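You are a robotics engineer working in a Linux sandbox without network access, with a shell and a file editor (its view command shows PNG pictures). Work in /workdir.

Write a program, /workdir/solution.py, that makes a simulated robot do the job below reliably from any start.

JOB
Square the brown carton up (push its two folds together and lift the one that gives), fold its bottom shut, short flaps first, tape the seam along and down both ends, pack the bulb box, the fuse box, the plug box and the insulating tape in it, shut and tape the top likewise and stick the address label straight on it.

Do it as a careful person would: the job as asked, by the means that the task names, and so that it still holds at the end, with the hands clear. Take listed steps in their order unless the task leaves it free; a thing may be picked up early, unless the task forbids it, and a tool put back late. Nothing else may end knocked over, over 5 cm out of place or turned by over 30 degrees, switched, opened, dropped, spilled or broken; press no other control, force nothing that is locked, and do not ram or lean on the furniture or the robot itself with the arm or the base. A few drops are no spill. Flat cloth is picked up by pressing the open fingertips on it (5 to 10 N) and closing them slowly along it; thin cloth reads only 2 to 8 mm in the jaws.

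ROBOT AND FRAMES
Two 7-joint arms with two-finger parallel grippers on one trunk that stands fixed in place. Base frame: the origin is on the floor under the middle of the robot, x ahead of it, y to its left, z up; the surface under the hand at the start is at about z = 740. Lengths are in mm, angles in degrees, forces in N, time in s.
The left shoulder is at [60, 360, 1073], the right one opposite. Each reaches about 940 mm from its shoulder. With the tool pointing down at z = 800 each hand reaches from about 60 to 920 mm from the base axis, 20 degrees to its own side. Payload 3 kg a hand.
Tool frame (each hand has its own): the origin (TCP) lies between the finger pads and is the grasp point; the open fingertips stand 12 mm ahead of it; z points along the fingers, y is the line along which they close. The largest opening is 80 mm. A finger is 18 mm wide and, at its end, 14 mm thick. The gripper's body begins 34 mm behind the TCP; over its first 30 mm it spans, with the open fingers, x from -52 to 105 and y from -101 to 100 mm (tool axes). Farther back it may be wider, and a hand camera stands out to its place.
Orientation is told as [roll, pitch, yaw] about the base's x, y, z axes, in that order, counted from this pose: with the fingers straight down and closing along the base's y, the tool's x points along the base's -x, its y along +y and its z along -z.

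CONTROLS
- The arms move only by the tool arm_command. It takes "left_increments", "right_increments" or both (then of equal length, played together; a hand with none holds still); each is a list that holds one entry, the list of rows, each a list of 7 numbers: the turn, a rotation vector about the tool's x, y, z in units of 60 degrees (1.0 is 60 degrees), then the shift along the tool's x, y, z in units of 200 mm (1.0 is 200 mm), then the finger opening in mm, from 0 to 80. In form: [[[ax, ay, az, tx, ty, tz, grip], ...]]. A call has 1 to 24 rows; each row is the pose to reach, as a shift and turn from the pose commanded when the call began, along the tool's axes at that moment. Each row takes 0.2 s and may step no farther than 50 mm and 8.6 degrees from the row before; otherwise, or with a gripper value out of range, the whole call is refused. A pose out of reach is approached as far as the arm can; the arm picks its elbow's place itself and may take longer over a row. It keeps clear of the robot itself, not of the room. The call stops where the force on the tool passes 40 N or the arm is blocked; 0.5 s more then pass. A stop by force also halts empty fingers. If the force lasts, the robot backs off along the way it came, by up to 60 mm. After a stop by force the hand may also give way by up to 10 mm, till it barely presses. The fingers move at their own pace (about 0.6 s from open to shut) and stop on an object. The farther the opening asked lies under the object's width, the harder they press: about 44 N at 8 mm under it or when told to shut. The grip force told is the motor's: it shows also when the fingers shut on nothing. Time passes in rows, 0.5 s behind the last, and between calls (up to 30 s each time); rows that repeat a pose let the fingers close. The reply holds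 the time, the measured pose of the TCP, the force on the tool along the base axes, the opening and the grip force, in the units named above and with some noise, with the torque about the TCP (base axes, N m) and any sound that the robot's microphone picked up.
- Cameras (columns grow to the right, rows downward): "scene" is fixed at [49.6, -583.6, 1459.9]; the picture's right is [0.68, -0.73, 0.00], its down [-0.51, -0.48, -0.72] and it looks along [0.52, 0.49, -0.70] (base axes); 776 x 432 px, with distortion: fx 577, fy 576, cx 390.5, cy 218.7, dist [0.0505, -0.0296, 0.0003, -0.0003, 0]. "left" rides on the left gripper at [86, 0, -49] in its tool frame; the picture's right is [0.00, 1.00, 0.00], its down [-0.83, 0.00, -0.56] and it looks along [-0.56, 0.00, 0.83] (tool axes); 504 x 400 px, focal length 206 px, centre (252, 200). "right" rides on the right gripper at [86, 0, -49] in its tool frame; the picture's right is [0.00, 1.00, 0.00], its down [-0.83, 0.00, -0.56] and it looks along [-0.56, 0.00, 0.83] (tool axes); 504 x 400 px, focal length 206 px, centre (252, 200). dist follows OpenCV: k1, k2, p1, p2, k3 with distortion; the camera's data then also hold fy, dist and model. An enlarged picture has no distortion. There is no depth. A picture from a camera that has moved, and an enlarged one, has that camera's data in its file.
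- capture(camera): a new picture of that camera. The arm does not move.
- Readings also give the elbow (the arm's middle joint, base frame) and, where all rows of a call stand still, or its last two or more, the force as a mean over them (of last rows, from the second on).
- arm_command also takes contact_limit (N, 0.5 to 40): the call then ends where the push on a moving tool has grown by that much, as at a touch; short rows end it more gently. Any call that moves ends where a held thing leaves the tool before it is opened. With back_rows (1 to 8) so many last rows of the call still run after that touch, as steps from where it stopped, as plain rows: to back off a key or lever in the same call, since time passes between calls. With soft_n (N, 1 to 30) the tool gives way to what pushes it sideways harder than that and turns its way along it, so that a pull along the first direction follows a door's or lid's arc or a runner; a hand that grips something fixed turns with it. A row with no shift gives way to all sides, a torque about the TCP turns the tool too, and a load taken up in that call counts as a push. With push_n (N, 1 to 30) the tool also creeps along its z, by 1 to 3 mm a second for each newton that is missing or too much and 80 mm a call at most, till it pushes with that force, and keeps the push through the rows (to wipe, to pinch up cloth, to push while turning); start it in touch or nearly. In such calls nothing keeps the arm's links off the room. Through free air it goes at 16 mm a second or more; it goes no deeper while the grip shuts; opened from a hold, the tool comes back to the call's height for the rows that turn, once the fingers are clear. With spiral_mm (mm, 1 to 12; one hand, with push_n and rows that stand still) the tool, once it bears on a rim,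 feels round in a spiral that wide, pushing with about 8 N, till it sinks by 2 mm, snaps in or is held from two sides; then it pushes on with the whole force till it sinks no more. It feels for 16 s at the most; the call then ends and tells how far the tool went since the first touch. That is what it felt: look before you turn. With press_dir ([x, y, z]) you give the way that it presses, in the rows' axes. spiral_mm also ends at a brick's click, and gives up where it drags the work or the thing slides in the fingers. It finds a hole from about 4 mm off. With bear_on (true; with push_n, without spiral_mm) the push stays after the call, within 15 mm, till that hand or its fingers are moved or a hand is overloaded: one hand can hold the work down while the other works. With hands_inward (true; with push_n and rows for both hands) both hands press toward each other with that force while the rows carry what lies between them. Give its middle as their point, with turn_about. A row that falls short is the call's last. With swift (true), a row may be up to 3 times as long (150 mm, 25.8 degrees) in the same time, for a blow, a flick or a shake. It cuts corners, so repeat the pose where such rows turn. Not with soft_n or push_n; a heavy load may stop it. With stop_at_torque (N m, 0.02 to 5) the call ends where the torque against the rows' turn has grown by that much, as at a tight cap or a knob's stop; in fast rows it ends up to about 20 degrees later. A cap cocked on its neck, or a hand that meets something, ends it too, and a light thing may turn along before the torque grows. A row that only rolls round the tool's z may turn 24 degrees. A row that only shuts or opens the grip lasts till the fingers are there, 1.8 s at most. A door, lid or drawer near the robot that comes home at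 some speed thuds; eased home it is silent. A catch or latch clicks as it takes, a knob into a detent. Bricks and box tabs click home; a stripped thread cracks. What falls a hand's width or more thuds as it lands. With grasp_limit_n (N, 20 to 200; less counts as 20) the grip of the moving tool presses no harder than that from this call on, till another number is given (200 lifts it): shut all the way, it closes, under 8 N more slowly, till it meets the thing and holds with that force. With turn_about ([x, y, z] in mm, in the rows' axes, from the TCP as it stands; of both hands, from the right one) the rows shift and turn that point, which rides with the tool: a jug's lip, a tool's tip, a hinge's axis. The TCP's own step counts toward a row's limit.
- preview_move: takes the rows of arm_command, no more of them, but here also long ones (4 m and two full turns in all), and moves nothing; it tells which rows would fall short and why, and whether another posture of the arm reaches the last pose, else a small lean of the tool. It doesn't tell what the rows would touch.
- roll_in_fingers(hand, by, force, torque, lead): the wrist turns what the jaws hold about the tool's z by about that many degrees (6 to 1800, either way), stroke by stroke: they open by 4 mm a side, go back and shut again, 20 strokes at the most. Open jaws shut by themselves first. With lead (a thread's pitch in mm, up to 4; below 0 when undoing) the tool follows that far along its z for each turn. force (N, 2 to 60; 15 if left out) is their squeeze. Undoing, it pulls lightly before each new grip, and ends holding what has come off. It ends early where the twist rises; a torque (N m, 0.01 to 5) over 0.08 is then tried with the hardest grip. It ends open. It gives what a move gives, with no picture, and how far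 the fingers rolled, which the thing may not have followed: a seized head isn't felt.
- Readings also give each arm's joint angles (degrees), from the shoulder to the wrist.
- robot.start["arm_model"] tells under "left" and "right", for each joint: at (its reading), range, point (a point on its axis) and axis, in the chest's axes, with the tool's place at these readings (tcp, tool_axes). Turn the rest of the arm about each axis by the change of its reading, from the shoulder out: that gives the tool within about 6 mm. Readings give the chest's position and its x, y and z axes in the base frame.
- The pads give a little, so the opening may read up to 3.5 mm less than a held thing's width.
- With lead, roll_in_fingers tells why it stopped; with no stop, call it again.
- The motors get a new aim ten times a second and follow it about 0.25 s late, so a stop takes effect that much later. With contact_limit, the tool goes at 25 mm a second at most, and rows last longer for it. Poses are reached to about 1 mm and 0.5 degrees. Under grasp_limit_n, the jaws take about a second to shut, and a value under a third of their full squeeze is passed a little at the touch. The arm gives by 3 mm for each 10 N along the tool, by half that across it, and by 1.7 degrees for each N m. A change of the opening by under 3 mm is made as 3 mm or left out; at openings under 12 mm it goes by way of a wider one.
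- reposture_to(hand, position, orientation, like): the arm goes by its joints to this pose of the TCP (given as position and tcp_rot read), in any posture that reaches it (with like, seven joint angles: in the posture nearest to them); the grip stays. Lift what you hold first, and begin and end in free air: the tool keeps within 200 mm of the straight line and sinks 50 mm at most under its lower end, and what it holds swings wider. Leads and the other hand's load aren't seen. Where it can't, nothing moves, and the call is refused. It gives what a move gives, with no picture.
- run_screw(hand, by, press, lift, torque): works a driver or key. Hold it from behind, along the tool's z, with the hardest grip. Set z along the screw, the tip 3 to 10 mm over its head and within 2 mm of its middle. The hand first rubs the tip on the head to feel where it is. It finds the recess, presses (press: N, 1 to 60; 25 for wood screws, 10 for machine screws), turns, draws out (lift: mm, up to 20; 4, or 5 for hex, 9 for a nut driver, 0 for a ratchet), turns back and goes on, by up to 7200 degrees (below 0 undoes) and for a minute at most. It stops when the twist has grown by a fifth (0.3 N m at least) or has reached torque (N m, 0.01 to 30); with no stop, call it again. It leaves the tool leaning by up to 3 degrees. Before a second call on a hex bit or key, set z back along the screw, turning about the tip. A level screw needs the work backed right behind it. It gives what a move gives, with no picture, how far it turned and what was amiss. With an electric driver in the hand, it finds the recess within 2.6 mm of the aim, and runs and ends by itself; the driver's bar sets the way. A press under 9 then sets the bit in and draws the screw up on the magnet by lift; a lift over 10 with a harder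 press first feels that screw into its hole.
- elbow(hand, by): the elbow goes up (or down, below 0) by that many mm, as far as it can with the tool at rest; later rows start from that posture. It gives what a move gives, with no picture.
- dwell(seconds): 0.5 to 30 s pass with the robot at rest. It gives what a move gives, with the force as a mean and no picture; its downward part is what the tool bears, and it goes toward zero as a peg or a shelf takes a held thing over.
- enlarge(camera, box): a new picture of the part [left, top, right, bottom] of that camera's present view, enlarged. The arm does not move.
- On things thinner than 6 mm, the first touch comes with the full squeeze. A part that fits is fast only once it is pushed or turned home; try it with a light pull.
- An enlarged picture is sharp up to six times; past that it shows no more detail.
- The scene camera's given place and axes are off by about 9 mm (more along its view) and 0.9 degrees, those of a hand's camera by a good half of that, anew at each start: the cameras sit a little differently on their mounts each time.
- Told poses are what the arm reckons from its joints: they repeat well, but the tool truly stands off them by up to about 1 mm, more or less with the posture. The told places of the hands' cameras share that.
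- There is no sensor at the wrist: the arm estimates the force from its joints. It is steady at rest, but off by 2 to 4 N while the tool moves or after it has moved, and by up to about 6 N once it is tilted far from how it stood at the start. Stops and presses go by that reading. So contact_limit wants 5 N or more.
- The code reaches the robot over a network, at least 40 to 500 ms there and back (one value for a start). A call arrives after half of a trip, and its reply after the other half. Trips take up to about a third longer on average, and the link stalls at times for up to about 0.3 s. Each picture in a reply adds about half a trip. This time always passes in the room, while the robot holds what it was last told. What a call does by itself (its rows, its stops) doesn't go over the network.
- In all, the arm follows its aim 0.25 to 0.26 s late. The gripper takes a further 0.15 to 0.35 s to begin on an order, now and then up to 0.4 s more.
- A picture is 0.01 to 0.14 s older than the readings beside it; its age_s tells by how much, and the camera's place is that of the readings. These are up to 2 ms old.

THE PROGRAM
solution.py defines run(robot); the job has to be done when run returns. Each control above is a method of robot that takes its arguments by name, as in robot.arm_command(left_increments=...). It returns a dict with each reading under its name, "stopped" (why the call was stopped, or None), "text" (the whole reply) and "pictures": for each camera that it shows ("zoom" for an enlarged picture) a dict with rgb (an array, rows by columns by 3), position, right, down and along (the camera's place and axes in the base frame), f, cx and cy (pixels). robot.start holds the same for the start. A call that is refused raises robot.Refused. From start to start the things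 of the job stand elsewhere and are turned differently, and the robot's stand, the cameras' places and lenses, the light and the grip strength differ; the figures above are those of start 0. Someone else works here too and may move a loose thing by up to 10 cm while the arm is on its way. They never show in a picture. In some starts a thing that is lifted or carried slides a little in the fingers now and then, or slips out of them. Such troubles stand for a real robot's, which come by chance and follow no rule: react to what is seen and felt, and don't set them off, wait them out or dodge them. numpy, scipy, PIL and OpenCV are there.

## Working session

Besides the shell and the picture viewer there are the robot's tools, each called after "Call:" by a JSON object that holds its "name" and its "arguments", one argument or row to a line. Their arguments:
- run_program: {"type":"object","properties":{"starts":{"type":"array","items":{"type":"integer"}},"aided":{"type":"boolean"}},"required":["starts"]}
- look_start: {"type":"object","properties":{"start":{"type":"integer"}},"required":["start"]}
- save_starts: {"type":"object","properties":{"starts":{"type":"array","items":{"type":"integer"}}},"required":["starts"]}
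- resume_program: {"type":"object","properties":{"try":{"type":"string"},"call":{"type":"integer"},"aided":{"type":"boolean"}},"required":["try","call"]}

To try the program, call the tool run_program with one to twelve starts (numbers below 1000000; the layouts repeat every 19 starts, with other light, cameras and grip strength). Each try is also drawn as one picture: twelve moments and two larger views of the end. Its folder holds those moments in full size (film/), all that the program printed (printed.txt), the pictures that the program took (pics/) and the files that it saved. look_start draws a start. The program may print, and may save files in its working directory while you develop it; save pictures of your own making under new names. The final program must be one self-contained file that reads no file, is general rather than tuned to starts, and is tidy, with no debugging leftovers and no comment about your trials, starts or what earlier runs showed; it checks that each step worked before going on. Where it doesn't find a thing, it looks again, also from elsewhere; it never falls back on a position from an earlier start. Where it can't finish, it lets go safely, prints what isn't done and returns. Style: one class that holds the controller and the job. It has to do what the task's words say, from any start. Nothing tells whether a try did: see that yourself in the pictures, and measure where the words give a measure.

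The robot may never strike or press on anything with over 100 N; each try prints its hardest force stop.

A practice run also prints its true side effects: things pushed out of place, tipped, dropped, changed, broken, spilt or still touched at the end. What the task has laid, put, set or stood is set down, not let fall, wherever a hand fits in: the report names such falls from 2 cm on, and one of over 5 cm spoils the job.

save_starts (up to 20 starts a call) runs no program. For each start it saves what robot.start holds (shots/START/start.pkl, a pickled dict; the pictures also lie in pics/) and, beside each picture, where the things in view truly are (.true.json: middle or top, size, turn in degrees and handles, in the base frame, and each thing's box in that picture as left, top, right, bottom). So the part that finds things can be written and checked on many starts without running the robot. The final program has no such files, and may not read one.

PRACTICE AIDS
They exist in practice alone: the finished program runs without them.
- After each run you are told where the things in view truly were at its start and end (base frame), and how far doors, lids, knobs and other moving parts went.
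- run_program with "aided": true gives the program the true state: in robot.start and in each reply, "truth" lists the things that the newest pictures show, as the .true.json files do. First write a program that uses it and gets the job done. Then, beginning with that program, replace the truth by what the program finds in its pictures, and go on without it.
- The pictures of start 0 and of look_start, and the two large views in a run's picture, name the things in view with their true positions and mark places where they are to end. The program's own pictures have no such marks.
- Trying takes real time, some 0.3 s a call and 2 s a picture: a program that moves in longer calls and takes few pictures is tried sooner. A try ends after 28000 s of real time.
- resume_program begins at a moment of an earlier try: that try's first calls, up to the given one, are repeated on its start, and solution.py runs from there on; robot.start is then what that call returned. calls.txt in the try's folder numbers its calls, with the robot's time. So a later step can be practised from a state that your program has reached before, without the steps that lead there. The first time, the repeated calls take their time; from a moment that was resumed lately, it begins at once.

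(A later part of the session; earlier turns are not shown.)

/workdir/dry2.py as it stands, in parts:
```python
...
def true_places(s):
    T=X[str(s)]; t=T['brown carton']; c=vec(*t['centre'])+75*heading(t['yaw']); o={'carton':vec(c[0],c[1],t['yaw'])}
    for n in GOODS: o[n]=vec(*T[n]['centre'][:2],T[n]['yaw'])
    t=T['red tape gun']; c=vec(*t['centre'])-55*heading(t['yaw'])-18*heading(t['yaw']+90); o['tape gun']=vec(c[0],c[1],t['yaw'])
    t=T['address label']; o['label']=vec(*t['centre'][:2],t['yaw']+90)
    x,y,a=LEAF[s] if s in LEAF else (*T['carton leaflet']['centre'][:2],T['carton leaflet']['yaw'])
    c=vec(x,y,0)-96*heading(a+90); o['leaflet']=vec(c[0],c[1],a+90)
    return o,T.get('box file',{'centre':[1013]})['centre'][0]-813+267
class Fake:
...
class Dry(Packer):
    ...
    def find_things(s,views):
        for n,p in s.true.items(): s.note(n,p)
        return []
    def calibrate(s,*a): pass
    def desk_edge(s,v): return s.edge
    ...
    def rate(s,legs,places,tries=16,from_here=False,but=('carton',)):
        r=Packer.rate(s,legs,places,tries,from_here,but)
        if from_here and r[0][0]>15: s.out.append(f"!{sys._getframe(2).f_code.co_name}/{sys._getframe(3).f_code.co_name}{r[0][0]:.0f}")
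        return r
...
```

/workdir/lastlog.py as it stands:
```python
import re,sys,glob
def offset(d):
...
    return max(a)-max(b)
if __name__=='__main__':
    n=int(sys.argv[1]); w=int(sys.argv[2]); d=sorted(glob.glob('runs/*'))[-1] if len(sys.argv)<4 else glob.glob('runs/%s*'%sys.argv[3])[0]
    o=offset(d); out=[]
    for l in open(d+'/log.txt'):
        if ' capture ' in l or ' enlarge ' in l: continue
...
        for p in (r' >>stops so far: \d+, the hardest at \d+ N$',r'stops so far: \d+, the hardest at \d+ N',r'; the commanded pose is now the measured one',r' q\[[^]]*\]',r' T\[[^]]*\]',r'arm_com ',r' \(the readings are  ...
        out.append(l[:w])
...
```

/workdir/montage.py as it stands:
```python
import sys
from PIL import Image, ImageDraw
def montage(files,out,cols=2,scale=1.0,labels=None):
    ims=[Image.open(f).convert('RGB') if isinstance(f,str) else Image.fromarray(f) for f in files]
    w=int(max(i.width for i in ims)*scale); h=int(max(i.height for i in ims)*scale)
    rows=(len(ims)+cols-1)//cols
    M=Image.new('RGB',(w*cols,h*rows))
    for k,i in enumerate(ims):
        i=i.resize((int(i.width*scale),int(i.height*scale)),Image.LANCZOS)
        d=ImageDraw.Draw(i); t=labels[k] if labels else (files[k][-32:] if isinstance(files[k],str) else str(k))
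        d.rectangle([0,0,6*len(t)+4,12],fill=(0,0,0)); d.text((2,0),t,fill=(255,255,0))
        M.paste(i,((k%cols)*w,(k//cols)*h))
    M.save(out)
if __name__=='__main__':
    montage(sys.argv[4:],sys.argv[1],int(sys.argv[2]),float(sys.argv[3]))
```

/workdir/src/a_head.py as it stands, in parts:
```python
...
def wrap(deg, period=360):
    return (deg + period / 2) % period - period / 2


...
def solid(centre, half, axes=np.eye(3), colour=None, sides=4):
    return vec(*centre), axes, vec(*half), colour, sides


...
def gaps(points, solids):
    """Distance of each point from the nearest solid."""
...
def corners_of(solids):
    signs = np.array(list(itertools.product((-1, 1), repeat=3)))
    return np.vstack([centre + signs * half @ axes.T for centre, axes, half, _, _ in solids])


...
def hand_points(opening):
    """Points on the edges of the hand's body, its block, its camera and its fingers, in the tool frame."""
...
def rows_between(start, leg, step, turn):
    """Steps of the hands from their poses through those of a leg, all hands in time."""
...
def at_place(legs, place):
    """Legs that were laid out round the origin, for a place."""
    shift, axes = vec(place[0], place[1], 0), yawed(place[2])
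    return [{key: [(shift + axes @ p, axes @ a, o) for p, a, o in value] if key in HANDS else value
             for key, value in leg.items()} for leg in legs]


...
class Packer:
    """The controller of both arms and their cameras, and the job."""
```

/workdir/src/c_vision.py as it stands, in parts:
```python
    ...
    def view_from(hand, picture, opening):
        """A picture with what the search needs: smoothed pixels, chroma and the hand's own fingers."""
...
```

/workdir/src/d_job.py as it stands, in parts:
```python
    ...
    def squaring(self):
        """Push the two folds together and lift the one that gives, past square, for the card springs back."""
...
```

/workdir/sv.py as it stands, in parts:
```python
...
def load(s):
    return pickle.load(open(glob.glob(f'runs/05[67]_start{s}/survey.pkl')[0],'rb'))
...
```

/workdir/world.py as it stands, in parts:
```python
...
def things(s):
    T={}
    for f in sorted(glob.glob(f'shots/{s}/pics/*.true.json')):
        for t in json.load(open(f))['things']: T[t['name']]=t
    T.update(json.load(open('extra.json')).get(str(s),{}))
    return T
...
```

```bash
cd /workdir; (python3 dry2.py 'range(0,10)' > d0.txt 2>&1 &) ; python3 dry2.py 'range(10,19)' > d1.txt 2>&1; sleep 20; cat d0.txt d1.txt | grep -v -i -e gimbal -e as_euler
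```

```text
0 |fint |squc FAIL no room on the desk @square_up/station/station calls 39 t56 cpu0 []
1 |fint |squc [ 412 -285 20]c26 drag[-71 -30 0] [ 412 -285 20]c25 drag[ 0 0 20] [ 412 -285 20]c25 |stau [ 427 -327 20]c5 |folb [ 509 -255 20]c9 |tapb |turo [ 485 -375 0]c9 [ 525 -285 20]c12 |pacp bulb:r7 plug:- FAIL cannot take the plug box @pack calls 263 t564 cpu16 []
2 |fint |squc [ 430 -174 20]c19 FAIL no room to slide the flat carton @square_up calls 39 t56 cpu1 []
3 |fint |squc [ 480 -235 10]c25 drag[-53 -30 10] [ 480 -235 10]c24 |stau [ 460 -295 10]c6 |folb [ 523 -235 20]c8 |tapb |turo [ 517 -295 0]c8 [ 521 -295 20]c11 |pacp bulb:r7 plug:- FAIL cannot take the plug box @pack calls 236 t519 cpu15 []
4 |fint |squc [ 462 -233 20]c21 drag[-45 5 2] |stau [ 460 -293 10]c6 |folb [ 523 -233 20]c8 |tapb |turo [ 517 -293 0]c9 [ 521 -293 20]c12 |pacp bulb:r7 plug:- FAIL cannot take the plug box @pack calls 242 t529 cpu13 []
5 |fint |squc [ 462 -249 20]c27 drag[-28 -7 0] [ 462 -249 20]c27 |stau [ 460 -309 20]c6 |folb [ 523 -219 20]c8 |tapb |turo [ 499 -339 20]c10 [ 521 -279 20]c13 |pacp bulb:r7 plug:- FAIL cannot take the plug box @pack calls 245 t534 cpu12 []
6 |fint |squc [ 380 -198 10]c12 drag[ -2 -33 14] |stau [ 378 -318 20]c5 |folb [ 495 -258 20]c11 |tapb |turo [ 453 -318 20]c10 [ 457 -258 20]c12 |pacp bulb:r8 plug:- FAIL cannot take the plug box @pack calls 247 t538 cpu14 []
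7 |fint |squc FAIL no room on the desk @square_up/station/station calls 37 t53 cpu0 []
8 |fint |squc [ 480 -246 20]c22 drag[-58 -23 7] [ 480 -246 20]c21 |stau [ 460 -276 10]c6 |folb [ 523 -246 20]c8 |tapb |turo [ 535 -306 0]c7 [ 575 -276 0]c9 |pacp bulb:r7 plug:- FAIL cannot take the plug box @pack calls 234 t517 cpu16 []
10 |fint |squc FAIL no room on the desk @square_up/station/station calls 40 t58 cpu1 []
11 |fint |squc FAIL no room on the desk @square_up/station/station calls 41 t59 cpu0 []
12 |fint |squc [ 398 -254 10]c9 drag[-8 8 24] |stau [ 396 -314 20]c5 |folb [ 513 -254 20]c9 |tapb |turo [ 507 -344 20]c9 [ 475 -284 20]c11 |pacp bulb:l9 plug:- FAIL cannot take the plug box @pack calls 243 t531 cpu16 []
13 |fint |squc FAIL no room on the desk @square_up/station/station calls 39 t56 cpu0 []
14 |fint |squc [ 380 -135 20]c19 drag[ -63 -118 0] [ 380 -135 20]c18 drag[ 0 0 80] !perform/square_up300 FAIL no posture of the arms fits @square_up/perform/stage calls 56 t85 cpu2 []
15 |fint |squc [ 380 -307 20]c14 drag[-56 -52 13] |stau [ 378 -337 20]c4 |folb [ 513 -247 20]c9 |tapb |turo [ 453 -307 20]c9 [ 511 -307 20]c12 |pacp bulb:r7 plug:- FAIL cannot take the plug box @pack calls 244 t533 cpu15 []
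16 |fint |squc [ 412 -285 10]c17 drag[-56 -62 16] |stau [ 420 -329 10]c5 |folb [ 509 -255 20]c9 |tapb |turo [ 485 -375 0]c9 [ 525 -285 20]c12 |pacp bulb:r7 plug:- FAIL cannot take the plug box @pack calls 243 t530 cpu15 []
17 |fint |squc [ 380 -265 20]c26 drag[-53 -60 20] [ 380 -265 20]c25 |stau [ 396 -325 20]c5 |folb [ 513 -235 20]c9 |tapb |turo [ 507 -355 0]c9 [ 457 -265 20]c12 !perform/turn_over300 FAIL no posture of the arms fits @turn_over/perform/stage calls 201 t436 cpu12 []
18 |fint |squc [ 380 -203 20]c23 drag[-19 -14 25] |stau [ 395 -246 20]c6 |folb [ 513 -233 20]c8 |tapb |turo [ 417 -293 20]c10 [ 439 -233 20]c14 |pacp bulb:r7 plug:- FAIL cannot take the plug box @pack calls 241 t528 cpu11 []
```

```bash
cd /workdir; cat d0.txt | tail -2 | cut -c1-300; cat > top.py <<'EOF'
"""top view of layouts: python3 top.py 'starts'"""
import sys
from dry2 import *
from PIL import Image, ImageDraw
def draw(P,extra=(),S=0.36):
    im=Image.new('RGB',(int(1250*S),int(900*S)),'white'); d=ImageDraw.Draw(im)
    px=lambda p:((450-p[1])*S,(1080-p[0])*S)
    for x in range(200,1100,100): d.line([px((x,450)),px((x,-800))],fill=(230,230,230)); d.text(px((x,445)),str(x),fill='gray')
    for y in range(-800,500,100): d.line([px((200,y)),px((1100,y))],fill=(230,230,230)); d.text(px((215,y)),str(y),fill='gray')
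    d.line([px((P.desk,450)),px((P.desk,-800))],fill='brown')
    for n,ss in P.things.items():
        for s_ in ss:
            c=corners_of([s_])[:,:2].astype(np.float32); h=cv2.convexHull(c)[:,0]
            d.polygon([px(p) for p in h],outline={'carton':'orange','tape gun':'red','leaflet':'black','label':'gray'}.get(n,'blue'))
    for pts in extra:
        h=cv2.convexHull(np.array(pts)[:,:2].astype(np.float32))[:,0]; d.polygon([px(p) for p in h],outline='green')
    return im
def setup(s):
    F=Fake(pickle.load(open(f'shots/{s}/start.pkl','rb'))); P=F.P=Dry(F); P.true,P.edge=true_places(s); P.out=[]
    P.find_things(None); P.desk=P.edge; return P
if __name__=='__main__':
    L=list(eval(sys.argv[1])); ims=[draw(setup(s)) for s in L]; w,h=ims[0].size; c=3
    M=Image.new('RGB',(w*c,h*((len(L)+c-1)//c)),'white')
    for i,(s,im) in enumerate(zip(L,ims)): ImageDraw.Draw(im).text((w-30,5),str(s),fill='red'); M.paste(im,(i%c*w,i//c*h))
    M.save('v/a.png')
EOF
python3 top.py '[0,7,10,11,13,2,14,9,15]'
```

```text
8 |fint |squc [ 480 -246 20]c22 drag[-58 -23 7] [ 480 -246 20]c21 |stau [ 460 -276 10]c6 |folb [ 523 -246 20]c8 |tapb |turo [ 535 -306 0]c7 [ 575 -276 0]c9 |pacp bulb:r7 plug:- FAIL cannot take the plug box @pack calls 234 t517 cpu16 []
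9 |fint |squc [ 362 -201 20]c29 drag[-99 -23 20] |stau [ 378 -261 20]c6 |folb [ 495 -201 30]c10 |tapb |turo [ 417 -291 20]c10 [ 421 -261 20]c13 |pacp bulb:r8 plug:- FAIL cannot take the plug box @pack calls 243 t532 cpu12 []
```

View /workdir/v/a.png

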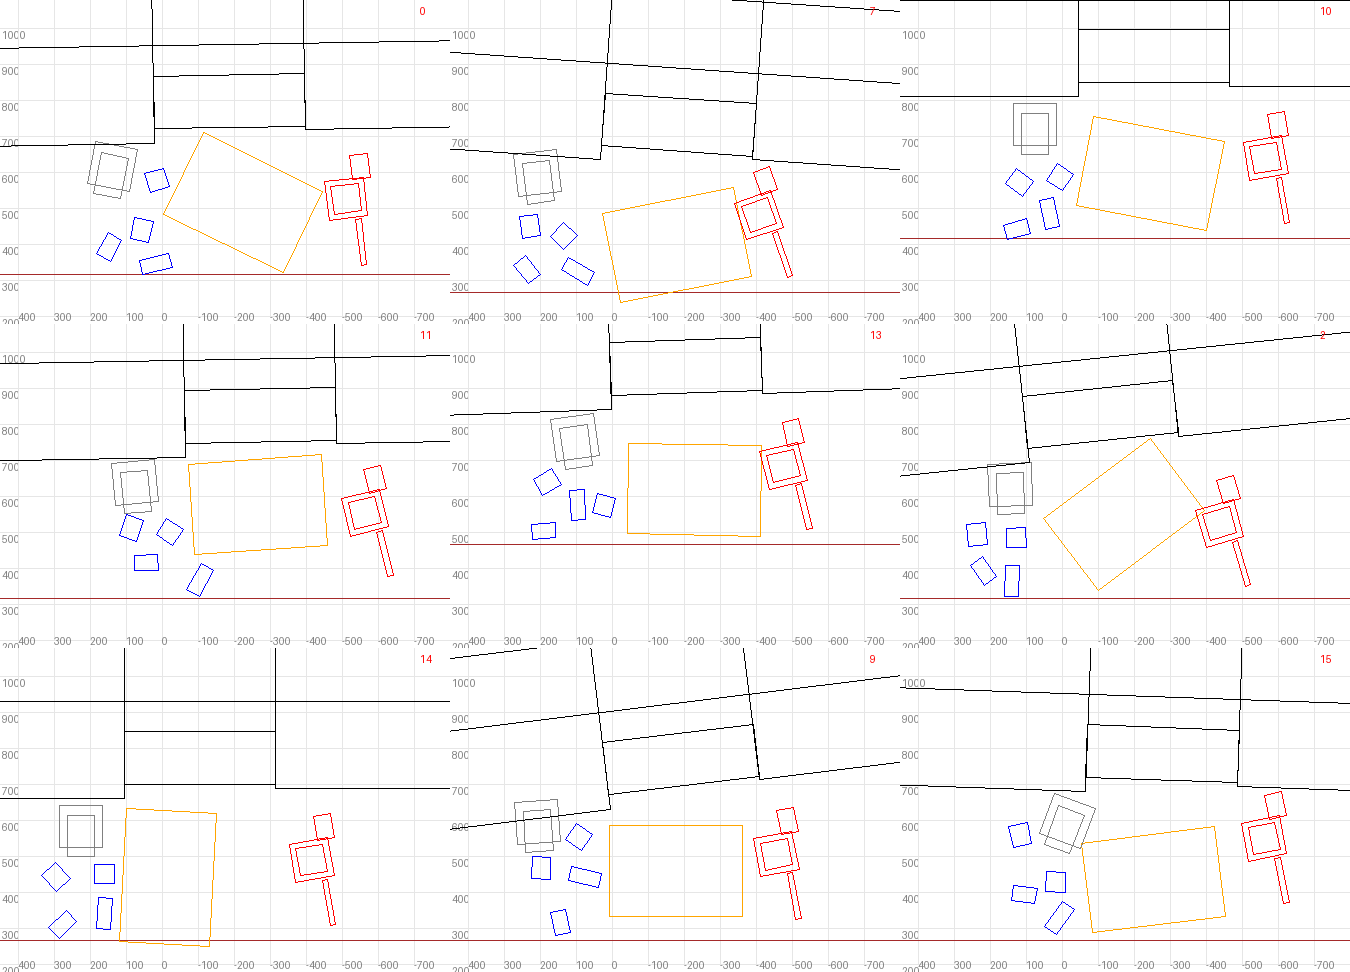

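```bash
cd /workdir; cat > t7.py <<'EOF'
from top import *
def breakdown(P,legs,place):
    L=at_place(legs,place); out=[]
    for h in HANDS:
        rows=[next(l[h][0] for l in L if h in l)]
        for l in L:
            if h in l: rows+=rows_between({h:rows[-1]},{h:l[h]},15,4)[h]
        for n,ss in P.things.items():
            if n=='carton': continue
            g=[gaps(p+hand_points(o)@a.T,ss).min() for p,a,o in rows]; i=int(np.argmin(g))
            if g[i]<25: out.append(f'{h[0]}:{n[:6]} {g[i]:.0f}@{i}/{len(rows)}')
    th=P.things; P.things={}; c=P.rate(legs,[place],40)[0][0] if False else None; P.things={'x':[solid((0,0,-1000),(1,1,1))]}; c=P.rate(legs,[place],40)[0][0]; P.things=th
    return ' '.join(out)+f' free-cost {c:.0f} full {P.rate(legs,[place],40)[0][0]:.0f}'
if __name__=='__main__':
  for s in range(19):
    P=setup(s); here=P.places['carton']+(0,0,90); here[2]=wrap(here[2])
    print(s,here,breakdown(P,P.squaring(),here))
EOF
python3 t7.py
```

```text
0 [ 517. -225.  -26.] l:insula 9@52/67 l:label 11@11/67 l:leafle 11@63/67 r:tape g -4@11/59 free-cost 4 full 128
1 [ 483. -255.    0.] l:bulb b 7@11/67 l:insula -9@50/67 r:tape g 10@13/59 free-cost 2 full 137
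2 [ 551. -173.   37.] r:tape g 22@11/59 free-cost 3 full 3
3 [ 533. -205.    0.] l:bulb b 12@12/67 l:insula -9@51/67 r:tape g 10@13/59 free-cost 2 full 137
4 [ 507. -238.   18.] l:bulb b 7@11/67 r:tape g -4@11/59 free-cost 2 full 113
5 [ 490. -242.   20.] l:bulb b -1@53/67 r:tape g 10@13/59 free-cost 2 full 15
6 [ 382. -165.   -4.] l:bulb b -17@52/67 free-cost 8 full 123
7 [ 399. -181.   11.] l:bulb b 8@53/67 r:tape g -22@9/59 free-cost 4 full 148
8 [ 538. -223.   13.] l:bulb b 12@53/67 l:insula 23@11/67 l:label 21@18/67 r:tape g 10@13/59 free-cost 2 full 9
9 [ 461. -178.    0.] l:bulb b -15@52/67 r:tape g 6@11/59 free-cost 2 full 137
10 [ 598. -245.  -11.] l:insula 16@10/67 l:label 0@19/67 free-cost 3 full 131
11 [ 578. -266.    4.] l:plug b 25@11/67 l:insula 18@52/67 l:label 0@19/67 r:tape g 5@11/59 free-cost 2 full 134
12 [ 406. -262.  -14.]  free-cost 7 full 7
13 [ 620. -229.   -1.] l:bulb b 22@11/67 l:insula 9@52/67 r:tape g -9@11/59 free-cost 2 full 122
14 [443. -17. -93.] l:leafle -1@11/67 free-cost 4 full 125
15 [ 436. -254.    7.] l:bulb b 11@11/67 l:insula 3@52/67 l:label 1@9/67 r:tape g 14@11/59 free-cost 3 full 11
16 [ 468. -223.   -6.] l:bulb b 7@11/67 l:plug b 22@11/67 l:insula -9@51/67 free-cost 2 full 132
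17 [ 433. -205.    0.] l:bulb b 13@11/67 l:plug b -18@51/67 r:tape g 10@13/59 free-cost 3 full 161
18 [ 399. -190.   -5.] l:bulb b 18@53/67 l:insula 3@52/67 r:tape g -5@12/59 free-cost 5 full 120
```

```bash
cd /workdir; cat sq.py; ls runs | tr '\n' ' '; for r in 011 012 013 014; do d=$(ls -d runs/$r*); echo "== $d"; ls $d; done 2>/dev/null | tr '\n' ' '; cat dbg.py
```

```text
def fold_pose(c,ex,th,de,bl,br,F,s1):
    a=np.radians(th-de); d=np.radians(de); r=np.radians(th)
    P1=c+ex*s1+UP*(3.2+0.5*np.sin(d)); P0=P1+220*(-ex*np.cos(d)+UP*np.sin(d)); P2=P1+150*(ex*np.cos(a)+UP*np.sin(a))
    out=[]
    for P,b,sg,e in ((P0,bl,1,9.5),(P2,br,-1,5)):
        b=np.radians(b); n=sg*ex*np.cos(b)+UP*np.sin(b); z=sg*ex*np.sin(b)-UP*np.cos(b)
        p=P-n*(8.7+3.3*min(1,np.sin(min(r,np.pi/2))*1.3))-z*e+unit(P2-P0)*sg*F/2.75
        out.append((p,frame_zx(z,-n),40))
    return out
def open_up(s,c,ex):
    l,r=fold_pose(c,ex,2,0,0,0,-16,110)
    s.go(left=(l[0]+UP*150,*l[1:]),right=(r[0]+UP*150,*r[1:]))
    s.go(step=25,left=l,right=(r[0]-UP*0,))
    l,r=fold_pose(c,ex,2,0,0,0,31,110)
    s.go(step=3,left=l,right=(r[0]-UP*0,))
    def seq(rows,step=8):
        P=[fold_pose(c,ex,*x) for x in rows]
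        s.go(step=step,turn=4,left=[p[0] for p in P],right=[p[1] for p in P],hold=0)
    seq([(4,0,0,0,31,110),(7,0,0,0,28,110),(10,0,0,0,22,110),(15,1,0,0,14,110),(20,2,0,0,8,110)],4)
    seq([(30,5,3,0,5,120),(40,8,6,0,3,135),(50,12,10,0,2,150),(60,17,14,0,2,165),(70,22,18,0,2,180),(80,27,22,0,1,195),(90,32,26,0,1,210)])
    seq([(100,35,30,0,1,225),(110,38,35,0,1,240),(120,40,40,0,1,250)])
    return seq
002_start5 003_start5 004_start5 005_start5 006_start18 007_start18 008_start18 009_start18 010_start18 011_start15 012_start15 013_start15 014_start15 015_start15 016_start15 017_start15 018_start15 019_start15 020_start15 021_start15 022_start15 023_start15 024_start15 025_start15 026_start15 027_start15 028_start15 029_start15 030_start15 031_start15 032_start15 033_start15 034_start15 035_start15 036_start15 037_start15 038_start15 039_start15 040_start15 041_start15 042_start15 043_start15 044_start15 045_start15 046_start15 047_start15 048_start15 049_start15 050_start15 051_start15 052_start15 053_start15 054_start15 055_start15 056_start0 056_start1 056_start2 056_start3 056_start4 056_start5 056_start6 056_start7 056_start8 056_start9 057_start10 057_start11 057_start12 057_start13 057_start14 057_start15 057_start16 057_start17 057_start18 058_start14 == runs/011_start15 calls.txt film film.png log.txt pics printed.txt solution.py == runs/012_start15 calls.txt film film.png log.txt pics printed.txt solution.py == runs/013_start15 calls.txt film film.png log.txt pics printed.txt solution.py == runs/014_start15 calls.txt film film.png log.txt pics printed.txt solution.py import pickle, json
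class Logged:
    """development wrapper: logs every call"""
    def __init__(s,robot):
        s._r=robot; s.start=robot.start; s.Refused=robot.Refused; s.f=open('log.txt','w'); s.n=0; s.truth={}; s.rec=[]
        s._t(robot.start)
    def _t(s,r):
        t=r.get('truth')
        if t:
            for x in (t['things'] if isinstance(t,dict) else t): s.truth[x['name'].replace('brown carton ','')]=dict(x,n=s.n)
    def note(s,*a): print('#',*a,file=s.f,flush=True)
    def __getattr__(s,name):
        fn=getattr(s._r,name)
        def call(**kw):
            s.n+=1
            try: r=fn(**kw)
            except Exception as e:
                print(s.n,name,'EXC',e,file=s.f,flush=True); raise
            s._t(r)
            hs=[h for h in ('left','right') if h+'_increments' in kw or kw.get('hand')==h] or (['left','right'] if name=='dwell' else [])
            o={k:v for k,v in kw.items() if 'incr' not in k}
            line=f"{s.n} {name[:7]} t{r.get('time')} {o or ''} {r.get('stopped') or ''}"
            if name!='preview_move':
                for h in hs: line+=f" |{h[0]} {r[h+'_position']} {r[h+'_tcp_rot']} F{r[h+'_force']} T{r[h+'_torque']} w{r[h+'_gripper_width']} g{r[h+'_grip_force']:.0f} q{[int(x) for x in r[h+'_joint angles']]}".replace(', ',' ')
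            extra=[l for l in r['text'].split('\n') if l and not l.startswith(('time','left_','right_','chest','left joints','right joints','truth'))]
            if extra and name not in('capture','enlarge'): line+=' >>'+' / '.join(extra)[:400]
            print(line,file=s.f,flush=True)
            return r
        return call
    def ang(s): return {k:v['now'] for k,v in s.truth.items() if 'now' in v}
def carton_frame(L):
    t=L.truth['inside']; a=np.radians(t['yaw']); ex=V(np.cos(a),np.sin(a),0); ey=np.cross(UP,ex)
    c=V(*t['top'])+45*ey; c[2]=740
    return c,ex,ey
def peek(s,cam='scene',tag=''):
    s.cap(cam); L=s.robot; T={k:v for k,v in L.truth.items() if v['n']==L.n}
    sh=lambda k:''.join(w[0] for w in k.split()[:2])
    c=T.get('brown carton'); w=[(sh(k),v['centre']) for k,v in T.items() if k.endswith('wall')][:2]
    L.note(tag,' '.join(f"{sh(k)}{v['now']:.0f}" for k,v in sorted(T.items()) if 'now' in v), (c['centre'],c['yaw'],c['tilt']) if c else '',w)
def look(s,h,target,dist,az,el,half=50,safe=900,cap=False):
    a=np.radians(az); e=np.radians(el)
    along=V(np.cos(a)*np.cos(e),np.sin(a)*np.cos(e),-np.sin(e)); right=V(-np.sin(a),np.cos(a),0); down=np.cross(along,right)
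    Rc=np.column_stack([right,down,along]); Tc=np.column_stack([[0,1,0],unit([-0.8269,0,-0.5623]),unit([-0.5623,0,0.8269])])
    R=Rc@Tc.T; p=target-dist*along-R@V(86,0,-49)
    q=s.cmd[h][0].copy(); q[2]=max(q[2],safe); q2=p.copy(); q2[2]=max(p[2],safe)
    s.go(**{h:[(q,None),(q2,R),(p,R)]})
    zoom_at(s,h,target,half)
def zoom_at(s,h,target,half):
    if h=='scene': pic=s.robot.start['pictures'].get('scene') or s.cap('scene')
    else:
        p,R=s.pose(h); pic=dict(position=p+R@V(86,0,-49),right=R@V(0,1,0),down=R@V(-.8269,0,-.5623),along=R@V(-.5623,0,.8269),f=206.2,cx=252,cy=200)
    u=project(pic,target); r=half*pic['f']/((target-pic['position'])@pic['along'])
    W,H=pic['cx']*2,pic['cy']*2; k=W/H; r=min(r,H/2-3)
    u=np.clip(u,[r*k+1,r+1],[W-r*k-8,H-r-6])
    return s.zoom(h,[u[0]-r*k,u[1]-r,u[0]+r*k,u[1]+r])
def cam_pose(target,dist,az,el):
    a=np.radians(az); e=np.radians(el)
    along=V(np.cos(a)*np.cos(e),np.sin(a)*np.cos(e),-np.sin(e)); right=V(-np.sin(a),np.cos(a),0); down=np.cross(along,right)
    Rc=np.column_stack([right,down,along]); Tc=np.column_stack([[0,1,0],unit([-0.8269,0,-0.5623]),unit([-0.5623,0,0.8269])])
    R=Rc@Tc.T; return target-dist*along-R@V(86,0,-49),R
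class Abort(Exception): pass
def must(ok):
    if not ok: raise Abort()
def run(robot):
    L=Logged(robot); s=Base(L)
    try: main(s,L)
    except Abort: L.note('ABORT'); peek(s)
```

```bash
cd /workdir; for r in 013 014; do sed -n '/^def main/,$p' runs/${r}_start15/solution.py | head -40; grep '^#' runs/${r}_start15/log.txt | cut -c1-220; done; cat last.sh; cat runs/014_start15/printed.txt | head
```

```text
#  {'leftW': 135, 'rightW': 135, 'left top': 0, 'left bottom': 0, 'backW': 45, 'right top': 0, 'right bottom': 0, 'back top': 0, 'back bottom': 0} {'centre': [447.0, -330.0, 825.0], 'yaw': -83.0, 'tilt': 50}
#  {'leftW': 90, 'rightW': 90, 'left top': 0, 'left bottom': 0, 'backW': 90, 'right top': 0, 'right bottom': 0, 'back top': 0, 'back bottom': 0} {'centre': [442.0, -306.0, 777.0], 'yaw': -83.0, 'tilt': 19}
#  {'leftW': 81, 'rightW': 81, 'left top': 0, 'left bottom': 0, 'backW': 98, 'right top': 0, 'right bottom': 0, 'back top': 0, 'back bottom': 0} {'centre': [442.0, -304.0, 764.0], 'yaw': -83.0, 'tilt': 11}
#  {'leftW': 80, 'rightW': 80, 'left top': 0, 'left bottom': 0, 'backW': 99, 'right top': 0, 'right bottom': 0, 'back top': 0, 'back bottom': 0, 'front top': 0, 'front bottom': 0} {'centre': [441.0, -301.0, 742.0], 'yaw'
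#  {'leftW': 80, 'rightW': 80, 'left top': 0, 'left bottom': 0, 'backW': 99, 'right top': 0, 'right bottom': 0, 'back top': 0, 'back bottom': 0, 'front top': 0, 'front bottom': 0} {'centre': [442.0, -303.0, 742.0], 'yaw'
#  {'leftW': 80, 'rightW': 80, 'left top': 0, 'left bottom': 0, 'backW': 99, 'right top': 0, 'right bottom': 0, 'back top': 0, 'back bottom': 0, 'front top': 0, 'front bottom': 0} {'centre': [442.0, -303.0, 742.0], 'yaw'
#  {'backW': 99, 'rightW': 80, 'right top': 0, 'right bottom': 0, 'back top': 0, 'back bottom': 0, 'leftW': 80, 'left top': 0, 'left bottom': 0, 'front top': 0, 'front bottom': 0} {'centre': [442.0, -303.0, 742.0], 'yaw'
#  {'backW': 99, 'rightW': 80, 'right top': 0, 'right bottom': 0, 'back top': 0, 'back bottom': 0, 'leftW': 80, 'left top': 0, 'left bottom': 0, 'front top': 0, 'front bottom': 0} {'centre': [442.0, -303.0, 742.0], 'yaw'
#  {'backW': 99, 'rightW': 80, 'right top': 0, 'right bottom': 0, 'back top': 0, 'back bottom': 0, 'leftW': 80, 'left top': 0, 'left bottom': 0, 'front top': 0, 'front bottom': 0} {'centre': [442.0, -303.0, 742.0], 'yaw'
#  {'backW': 89, 'rightW': 90, 'right top': 0, 'right bottom': 0, 'back top': 0, 'back bottom': 0, 'leftW': 90, 'left top': 0, 'left bottom': 0, 'front top': 0, 'front bottom': 0} {'centre': [441.0, -302.0, 742.0], 'yaw'
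#  {'backW': 82, 'rightW': 97, 'right top': 2, 'right bottom': 0, 'back top': 1, 'back bottom': 0, 'leftW': 97, 'left top': 0, 'left bottom': 0, 'front top': 1, 'front bottom': 0} {'centre': [440.0, -302.0, 743.0], 'yaw'
#  {'backW': 80, 'rightW': 99, 'right top': 2, 'right bottom': 0, 'back top': 1, 'back bottom': 0, 'leftW': 99, 'left top': 0, 'left bottom': 0, 'front top': 1, 'front bottom': 0} {'centre': [442.0, -300.0, 742.0], 'yaw'
#  {'backW': 82, 'rightW': 97, 'right top': 1, 'right bottom': 0, 'back top': 1, 'back bottom': 0, 'leftW': 97, 'left top': -1, 'left bottom': 0, 'front top': 1, 'front bottom': 0} {'centre': [442.0, -299.0, 742.0], 'yaw
#  {'backW': 87, 'rightW': 92, 'right top': 1, 'right bottom': 0, 'back top': 1, 'back bottom': 0, 'leftW': 92, 'left top': -1, 'left bottom': 0, 'front top': 1, 'front bottom': 0} {'centre': [442.0, -299.0, 742.0], 'yaw
#!/bin/bash
python3 lastlog.py ${1:-40} ${2:-300} $3
```

View /workdir/runs/014_start15/film.png

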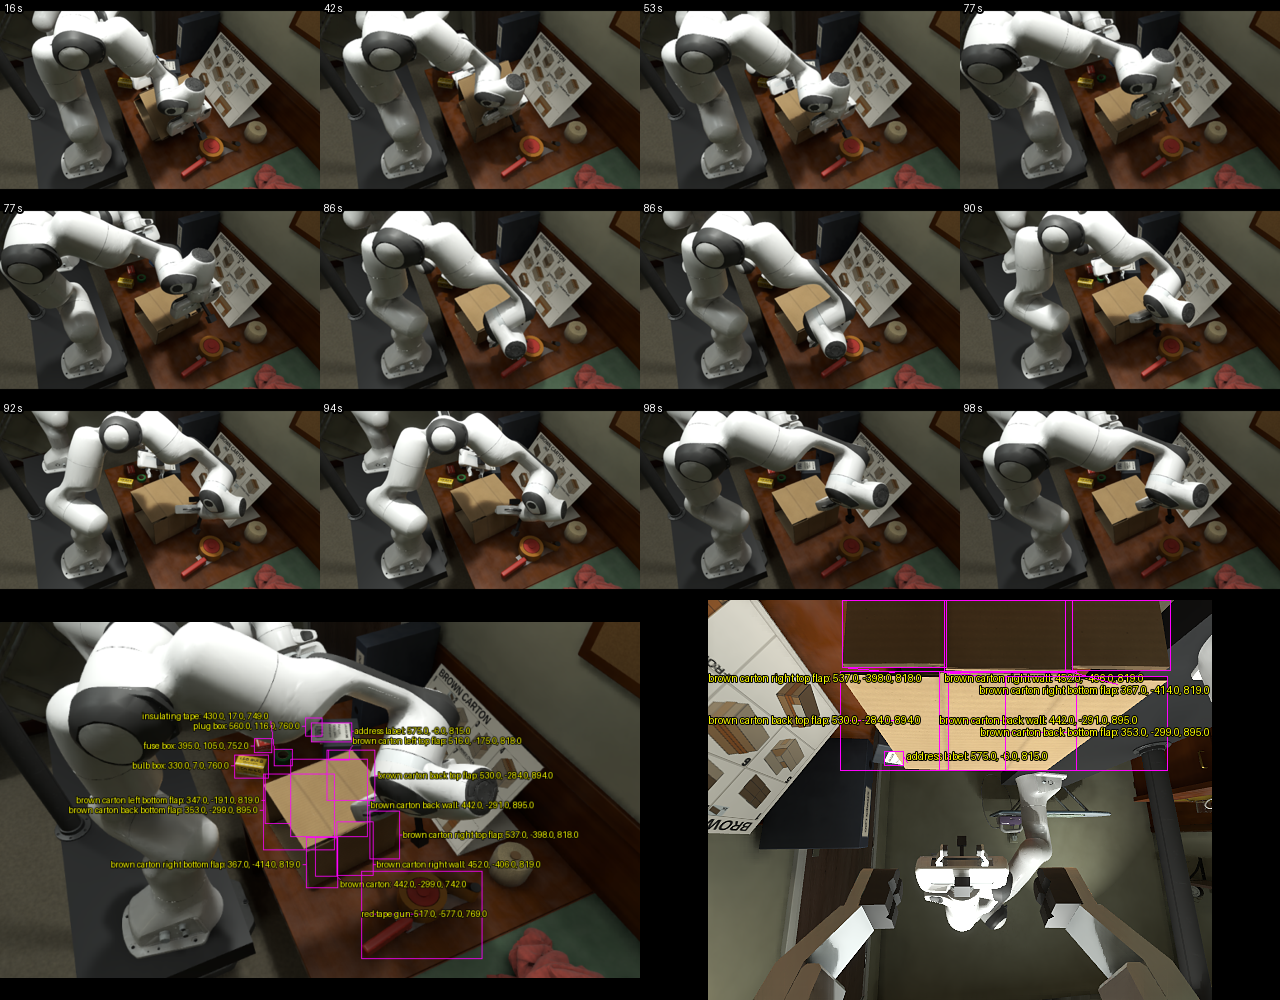

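```bash
cd /workdir; cat sv.py; cat vt.py; cat lastlog.py; cat show.py
```

```text
import pickle,glob,sys,numpy as np
from montage import montage
def load(s):
    return pickle.load(open(glob.glob(f'runs/05[67]_start{s}/survey.pkl')[0],'rb'))
if __name__=='__main__':
    s=int(sys.argv[1]); Vw,T=load(s)
    kind=sys.argv[2]
    ims=[v[2]['rgb'] for v in Vw if v[1]==kind]
    print([ (i.shape) for i in ims][:2], {k:v for k,v in Vw[1][2].items() if k!='rgb'})
    montage(ims,'v/a.png',3,float(sys.argv[3]),[v[0] for v in Vw if v[1]==kind])
"""offline vision test bench"""
import pickle,glob,sys,time,json
src=open('src/a_head.py').read()+open('src/c_vision.py').read()+'''
    @staticmethod
    def pose_in(r,h): return vec(*r[h+'_position']),Rotation.from_euler('xyz',r[h+'_tcp_rot'],degrees=True).as_matrix()@FINGERS_DOWN
'''
exec(src)
from sv import load
from montage import montage
def new():
    P=Packer.__new__(Packer); P.mounts={h:np.zeros(6) for h in HANDS}; return P
def overlay(P,view,solids,others=(),scale=2,crop=True):
    im=(255*(np.clip(view['rgb'],0,255)/255)**.75).astype('uint8'); im=cv2.resize(im,None,fx=scale,fy=scale,interpolation=cv2.INTER_CUBIC)
    o,s,n=P.outline(view,solids,others); px=(P.project(view,P.on_solids(solids,o,s))+.5)*scale-.5
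    for u in px: cv2.circle(im,(int(u[0]*8),int(u[1]*8)),6,(0,255,255),-1,cv2.LINE_AA,3)
    if crop and len(px):
        a=np.maximum(px.min(0)-30,0).astype(int); b=(px.max(0)+30).astype(int); im=im[a[1]:b[1],a[0]:b[0]]
    return np.ascontiguousarray(im)
def true_places(T):
    t=T['brown carton']; c=vec(*t['centre'])+75*heading(t['yaw']); o={'carton':vec(c[0],c[1],t['yaw'])}
    for n in GOODS: o[n]=vec(*T[n]['centre'][:2],T[n]['yaw'])
    t=T['red tape gun']; c=vec(*t['centre'])-55*heading(t['yaw'])-18*heading(t['yaw']+90); o['gun']=vec(c[0],c[1],t['yaw'])
    t=T['address label']; o['label']=vec(*t['centre'][:2],t['yaw']+90)
    if 'carton leaflet' in T:
        t=T['carton leaflet']; c=vec(*t['centre'])-96*heading(t['yaw']+90); o['leaflet']=vec(c[0],c[1],t['yaw']+90)
    return o
SH={'carton':carton_shape('lying',88),'gun':gun_shape(),'label':label_shape(),'leaflet':leaflet_shape(),**{n:goods_shape(n) for n in GOODS}}
np.set_printoptions(linewidth=200,suppress=True,precision=1)
import re,sys,glob
def offset(d):
    a=[int(m[1]) for l in open(d+'/calls.txt') if (m:=re.match(r'\s*(?:call )?(\d+)',l))]
    b=[int(m[1]) for l in open(d+'/log.txt') if (m:=re.match(r'(\d+) ',l))]
    return max(a)-max(b)
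if __name__=='__main__':
    n=int(sys.argv[1]); w=int(sys.argv[2]); d=sorted(glob.glob('runs/*'))[-1] if len(sys.argv)<4 else glob.glob('runs/%s*'%sys.argv[3])[0]
    o=offset(d); out=[]
    for l in open(d+'/log.txt'):
        if ' capture ' in l or ' enlarge ' in l: continue
        l=re.sub(r'^(\d+) ',lambda m:str(int(m[1])+o)+' ',l.rstrip())
        for p in (r' >>stops so far: \d+, the hardest at \d+ N$',r'stops so far: \d+, the hardest at \d+ N',r'; the commanded pose is now the measured one',r' q\[[^]]*\]',r' T\[[^]]*\]',r'arm_com ',r' \(the readings are from after the stop\)'): l=re.sub(p,'',l)
        out.append(l[:w])
    print(d); print('\n'.join(out[-n:]))
import sys,glob,numpy as np
from PIL import Image
from montage import montage
# usage: show.py pattern cols scale gamma [slice] [run]
R=sorted(glob.glob('runs/*'))[-1] if len(sys.argv)<7 else glob.glob('runs/%s*'%sys.argv[6])[0]
f=sorted(glob.glob(R+'/'+sys.argv[1]))
if len(sys.argv)>5: f=eval('f[%s]'%sys.argv[5]) if ':' in sys.argv[5] else [f[i] for i in eval('[%s]'%sys.argv[5])]
g=float(sys.argv[4])
montage([(255*(np.array(Image.open(x).convert('RGB'))/255)**g).astype('uint8') for x in f],'v/a.png',int(sys.argv[2]),float(sys.argv[3]),[x.split('/')[-1] for x in f])
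```

```bash
cd /workdir; cat > t8.py <<'EOF'
from dry2 import *
from sv import load
np.set_printoptions(precision=1)
def prep(s):
    Vw,T=load(s); F=Fake(pickle.load(open(f'shots/{s}/start.pkl','rb'))); P=Packer(F)
    views=[P.view_from(h,p,80) for h,k,p,r in Vw]; return P,views
def err(P,tp):
    o=[]
    for n,p in tp.items():
        e=P.places[n]-p; e[2]=wrap(e[2],360 if n in('carton','tape gun','leaflet','label') else 180)*(n!='insulating tape')
        if np.abs(e).max()>2.5: o.append(f'{n}{e}')
    return ' '.join(o)
if __name__=='__main__':
  for s in eval(sys.argv[1]):
    P,views=prep(s); tp,edge=true_places(s); t=time.time()
    m=P.find_things(views); P.calibrate(views,list(P.places))
    print(s,m,err(P,tp),'desk',round(P.desk_edge(views[0])-edge),f'{time.time()-t:.0f}s',flush=True)
EOF
(python3 t8.py 'range(0,10)' > d0.txt 2>&1 &) ; python3 t8.py 'range(10,19)' > d1.txt 2>&1; sleep 25; cat d0.txt d1.txt
```

```text
0 []  desk -17 8s
1 []  desk -17 8s
2 []  desk -17 8s
3 [] tape gun[ 1.2  2.7 -0.1] desk -16 8s
4 [] tape gun[ 1.6  4.  -0.9] leaflet[  1.3 -47.4  -1.6] desk -16 8s
5 []  desk -19 8s
6 [] tape gun[ 0.5  2.7 -0.3] desk -12 8s
7 []  desk -18 9s
8 []  desk -16 9s
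9 []  desk -18 9s
10 [] tape gun[ 0.3  3.6 -0.7] desk -15 8s
11 []  desk -17 8s
12 []  desk -12 8s
13 [] label[-2.6 -0.8  0.3] leaflet[ 8.2  4.  -5.1] desk -20 8s
14 [] plug box[-0.1  7.2 89.4] tape gun[ 0.9  2.6 -0.7] desk -18 8s
15 []  desk -12 8s
16 []  desk -17 9s
17 []  desk -15 8s
18 [] tape gun[-1.1  4.5 -0.9] desk -18 9s
```

```bash
cd /workdir; cat runs/*/log.txt | grep -o '>>.*' | sed 's/[0-9.-]\+/N/g' | tr '/' '\n' | sed 's/^>>//; s/^ //; s/ $//' | sort | uniq -c | sort -rn | head -30 | cut -c1-260; cat runs/*/log.txt | grep EXC | sed 's/^[0-9]* //; s/[0-9.-]\+/N/g' | sort | uniq -c | cut -c1-260; python3 -c "
import json; X=json.load(open('truth19.json')); print(X['14']['plug box'],X['15']['plug box']); print([k for k in X['15']]); print(X['15']['brown carton']); print({k:v for k,v in X['15'].items() if 'back wall' in k or 'inside' in k})"
```

```text
    478 stops so far: N, the hardest at N N
     21 heard: rip
     11 stopped in row N (right hand): the force on the tool passed its limit at N N (the readings are from after the stop); the commanded pose is now the measured one
      8 heard: rip, rip
      7 right hand out of reach, approached as far as the arm can: row N (row N: the arm is stretched; short by N mm and N degrees)
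      6 left hand out of reach, approached as far as the arm can: row N (row N: joint N at its end (N is at the shoulder); short by N mm and N degrees)
      5 right hand out of reach, approached as far as the arm can: row N (row N: the arm would meet the other arm; short by N mm and N degrees)
      3 heard: snap
      2 stopped in row N (left hand): the force on the tool passed its limit at N N (the readings are from after the stop); the commanded pose is now the measured one
      2 right hand out of reach, approached as far as the arm can: row N (row N: joint N, N at its end (N is at the shoulder); short by N mm and N degrees)
      2 right hand out of reach, approached as far as the arm can: row N (row N: joint N at its end (N is at the shoulder); short by N mm and N degrees)
      2 heard: rip, snap, rip
      1 the right wrist leant on something, up to N N
      1 stopped in row N (right hand): the held thing left the tool; the commanded pose is now the measured one
      1 stopped in row N (right hand): the force on the tool changed by as much as was asked; the commanded pose now lies on the row's line, as far along as the tool got
      1 stopped in row N (right hand): the arm was blocked (hand on something outside); the commanded pose is now the measured one
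      1 stopped in row N (left hand): the force on the tool changed by as much as was asked; the commanded pose now lies on the row's line, as far along as the tool got
      1 left hand out of reach, approached as far as the arm can: row N (row N: the arm would meet the other arm; short by N mm and N degrees)
      1 left hand out of reach, approached as far as the arm can: row N (row N: the arm is stretched; short by N mm and N degrees)
      1 heard: thud
      1 heard: snap, rip, rip
      1 heard: snap, rip
      2 reposture_to EXC it found no way there; nothing moved
{'name': 'plug box', 'centre': [444.0, 294.0, 760.0], 'size': [60.0, 52.0, 40.0], 'yaw': -137.0, 'tilt': 0, 'foot_top_z': [740.0, 780.0]} {'name': 'plug box', 'centre': [560.0, 116.0, 760.0], 'size': [60.0, 52.0, 40.0], 'yaw': -168.0, 'tilt': 0, 'foot_top_z': [740.0, 780.0]}
['brown carton', 'bulb box', 'inside', 'fuse box', 'plug box', 'insulating tape', 'address label', 'label feeder', 'back top flap', 'back wall', 'box file', 'right top flap', 'right wall', 'back bottom flap', 'right bottom flap', 'front top flap', 'left top flap', 'left wall', 'red tape gun', 'carton leaflet', 'twine spool', 'left bottom flap', 'front bottom flap']
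{'name': 'brown carton', 'centre': [427.0, -180.0, 742.0], 'size': [220.0, 101.0, 4.0], 'yaw': -83.0, 'tilt': 0, 'foot_top_z': [740.0, 743.0]}
{'inside': {'name': 'brown carton inside', 'top': [383.0, -186.0, 818.0], 'size': [208.0, 138.0], 'yaw': -83.0}, 'back wall': {'name': 'brown carton back wall', 'centre': [445.0, -329.0, 751.0], 'moves': 'turns', 'axis': [-0.99, -0.12, 0.0], 'pivot': [458.0, -438.0, 749.0], 'now': 178.0, 'shut_open': [90.0, 0.0]}}
```

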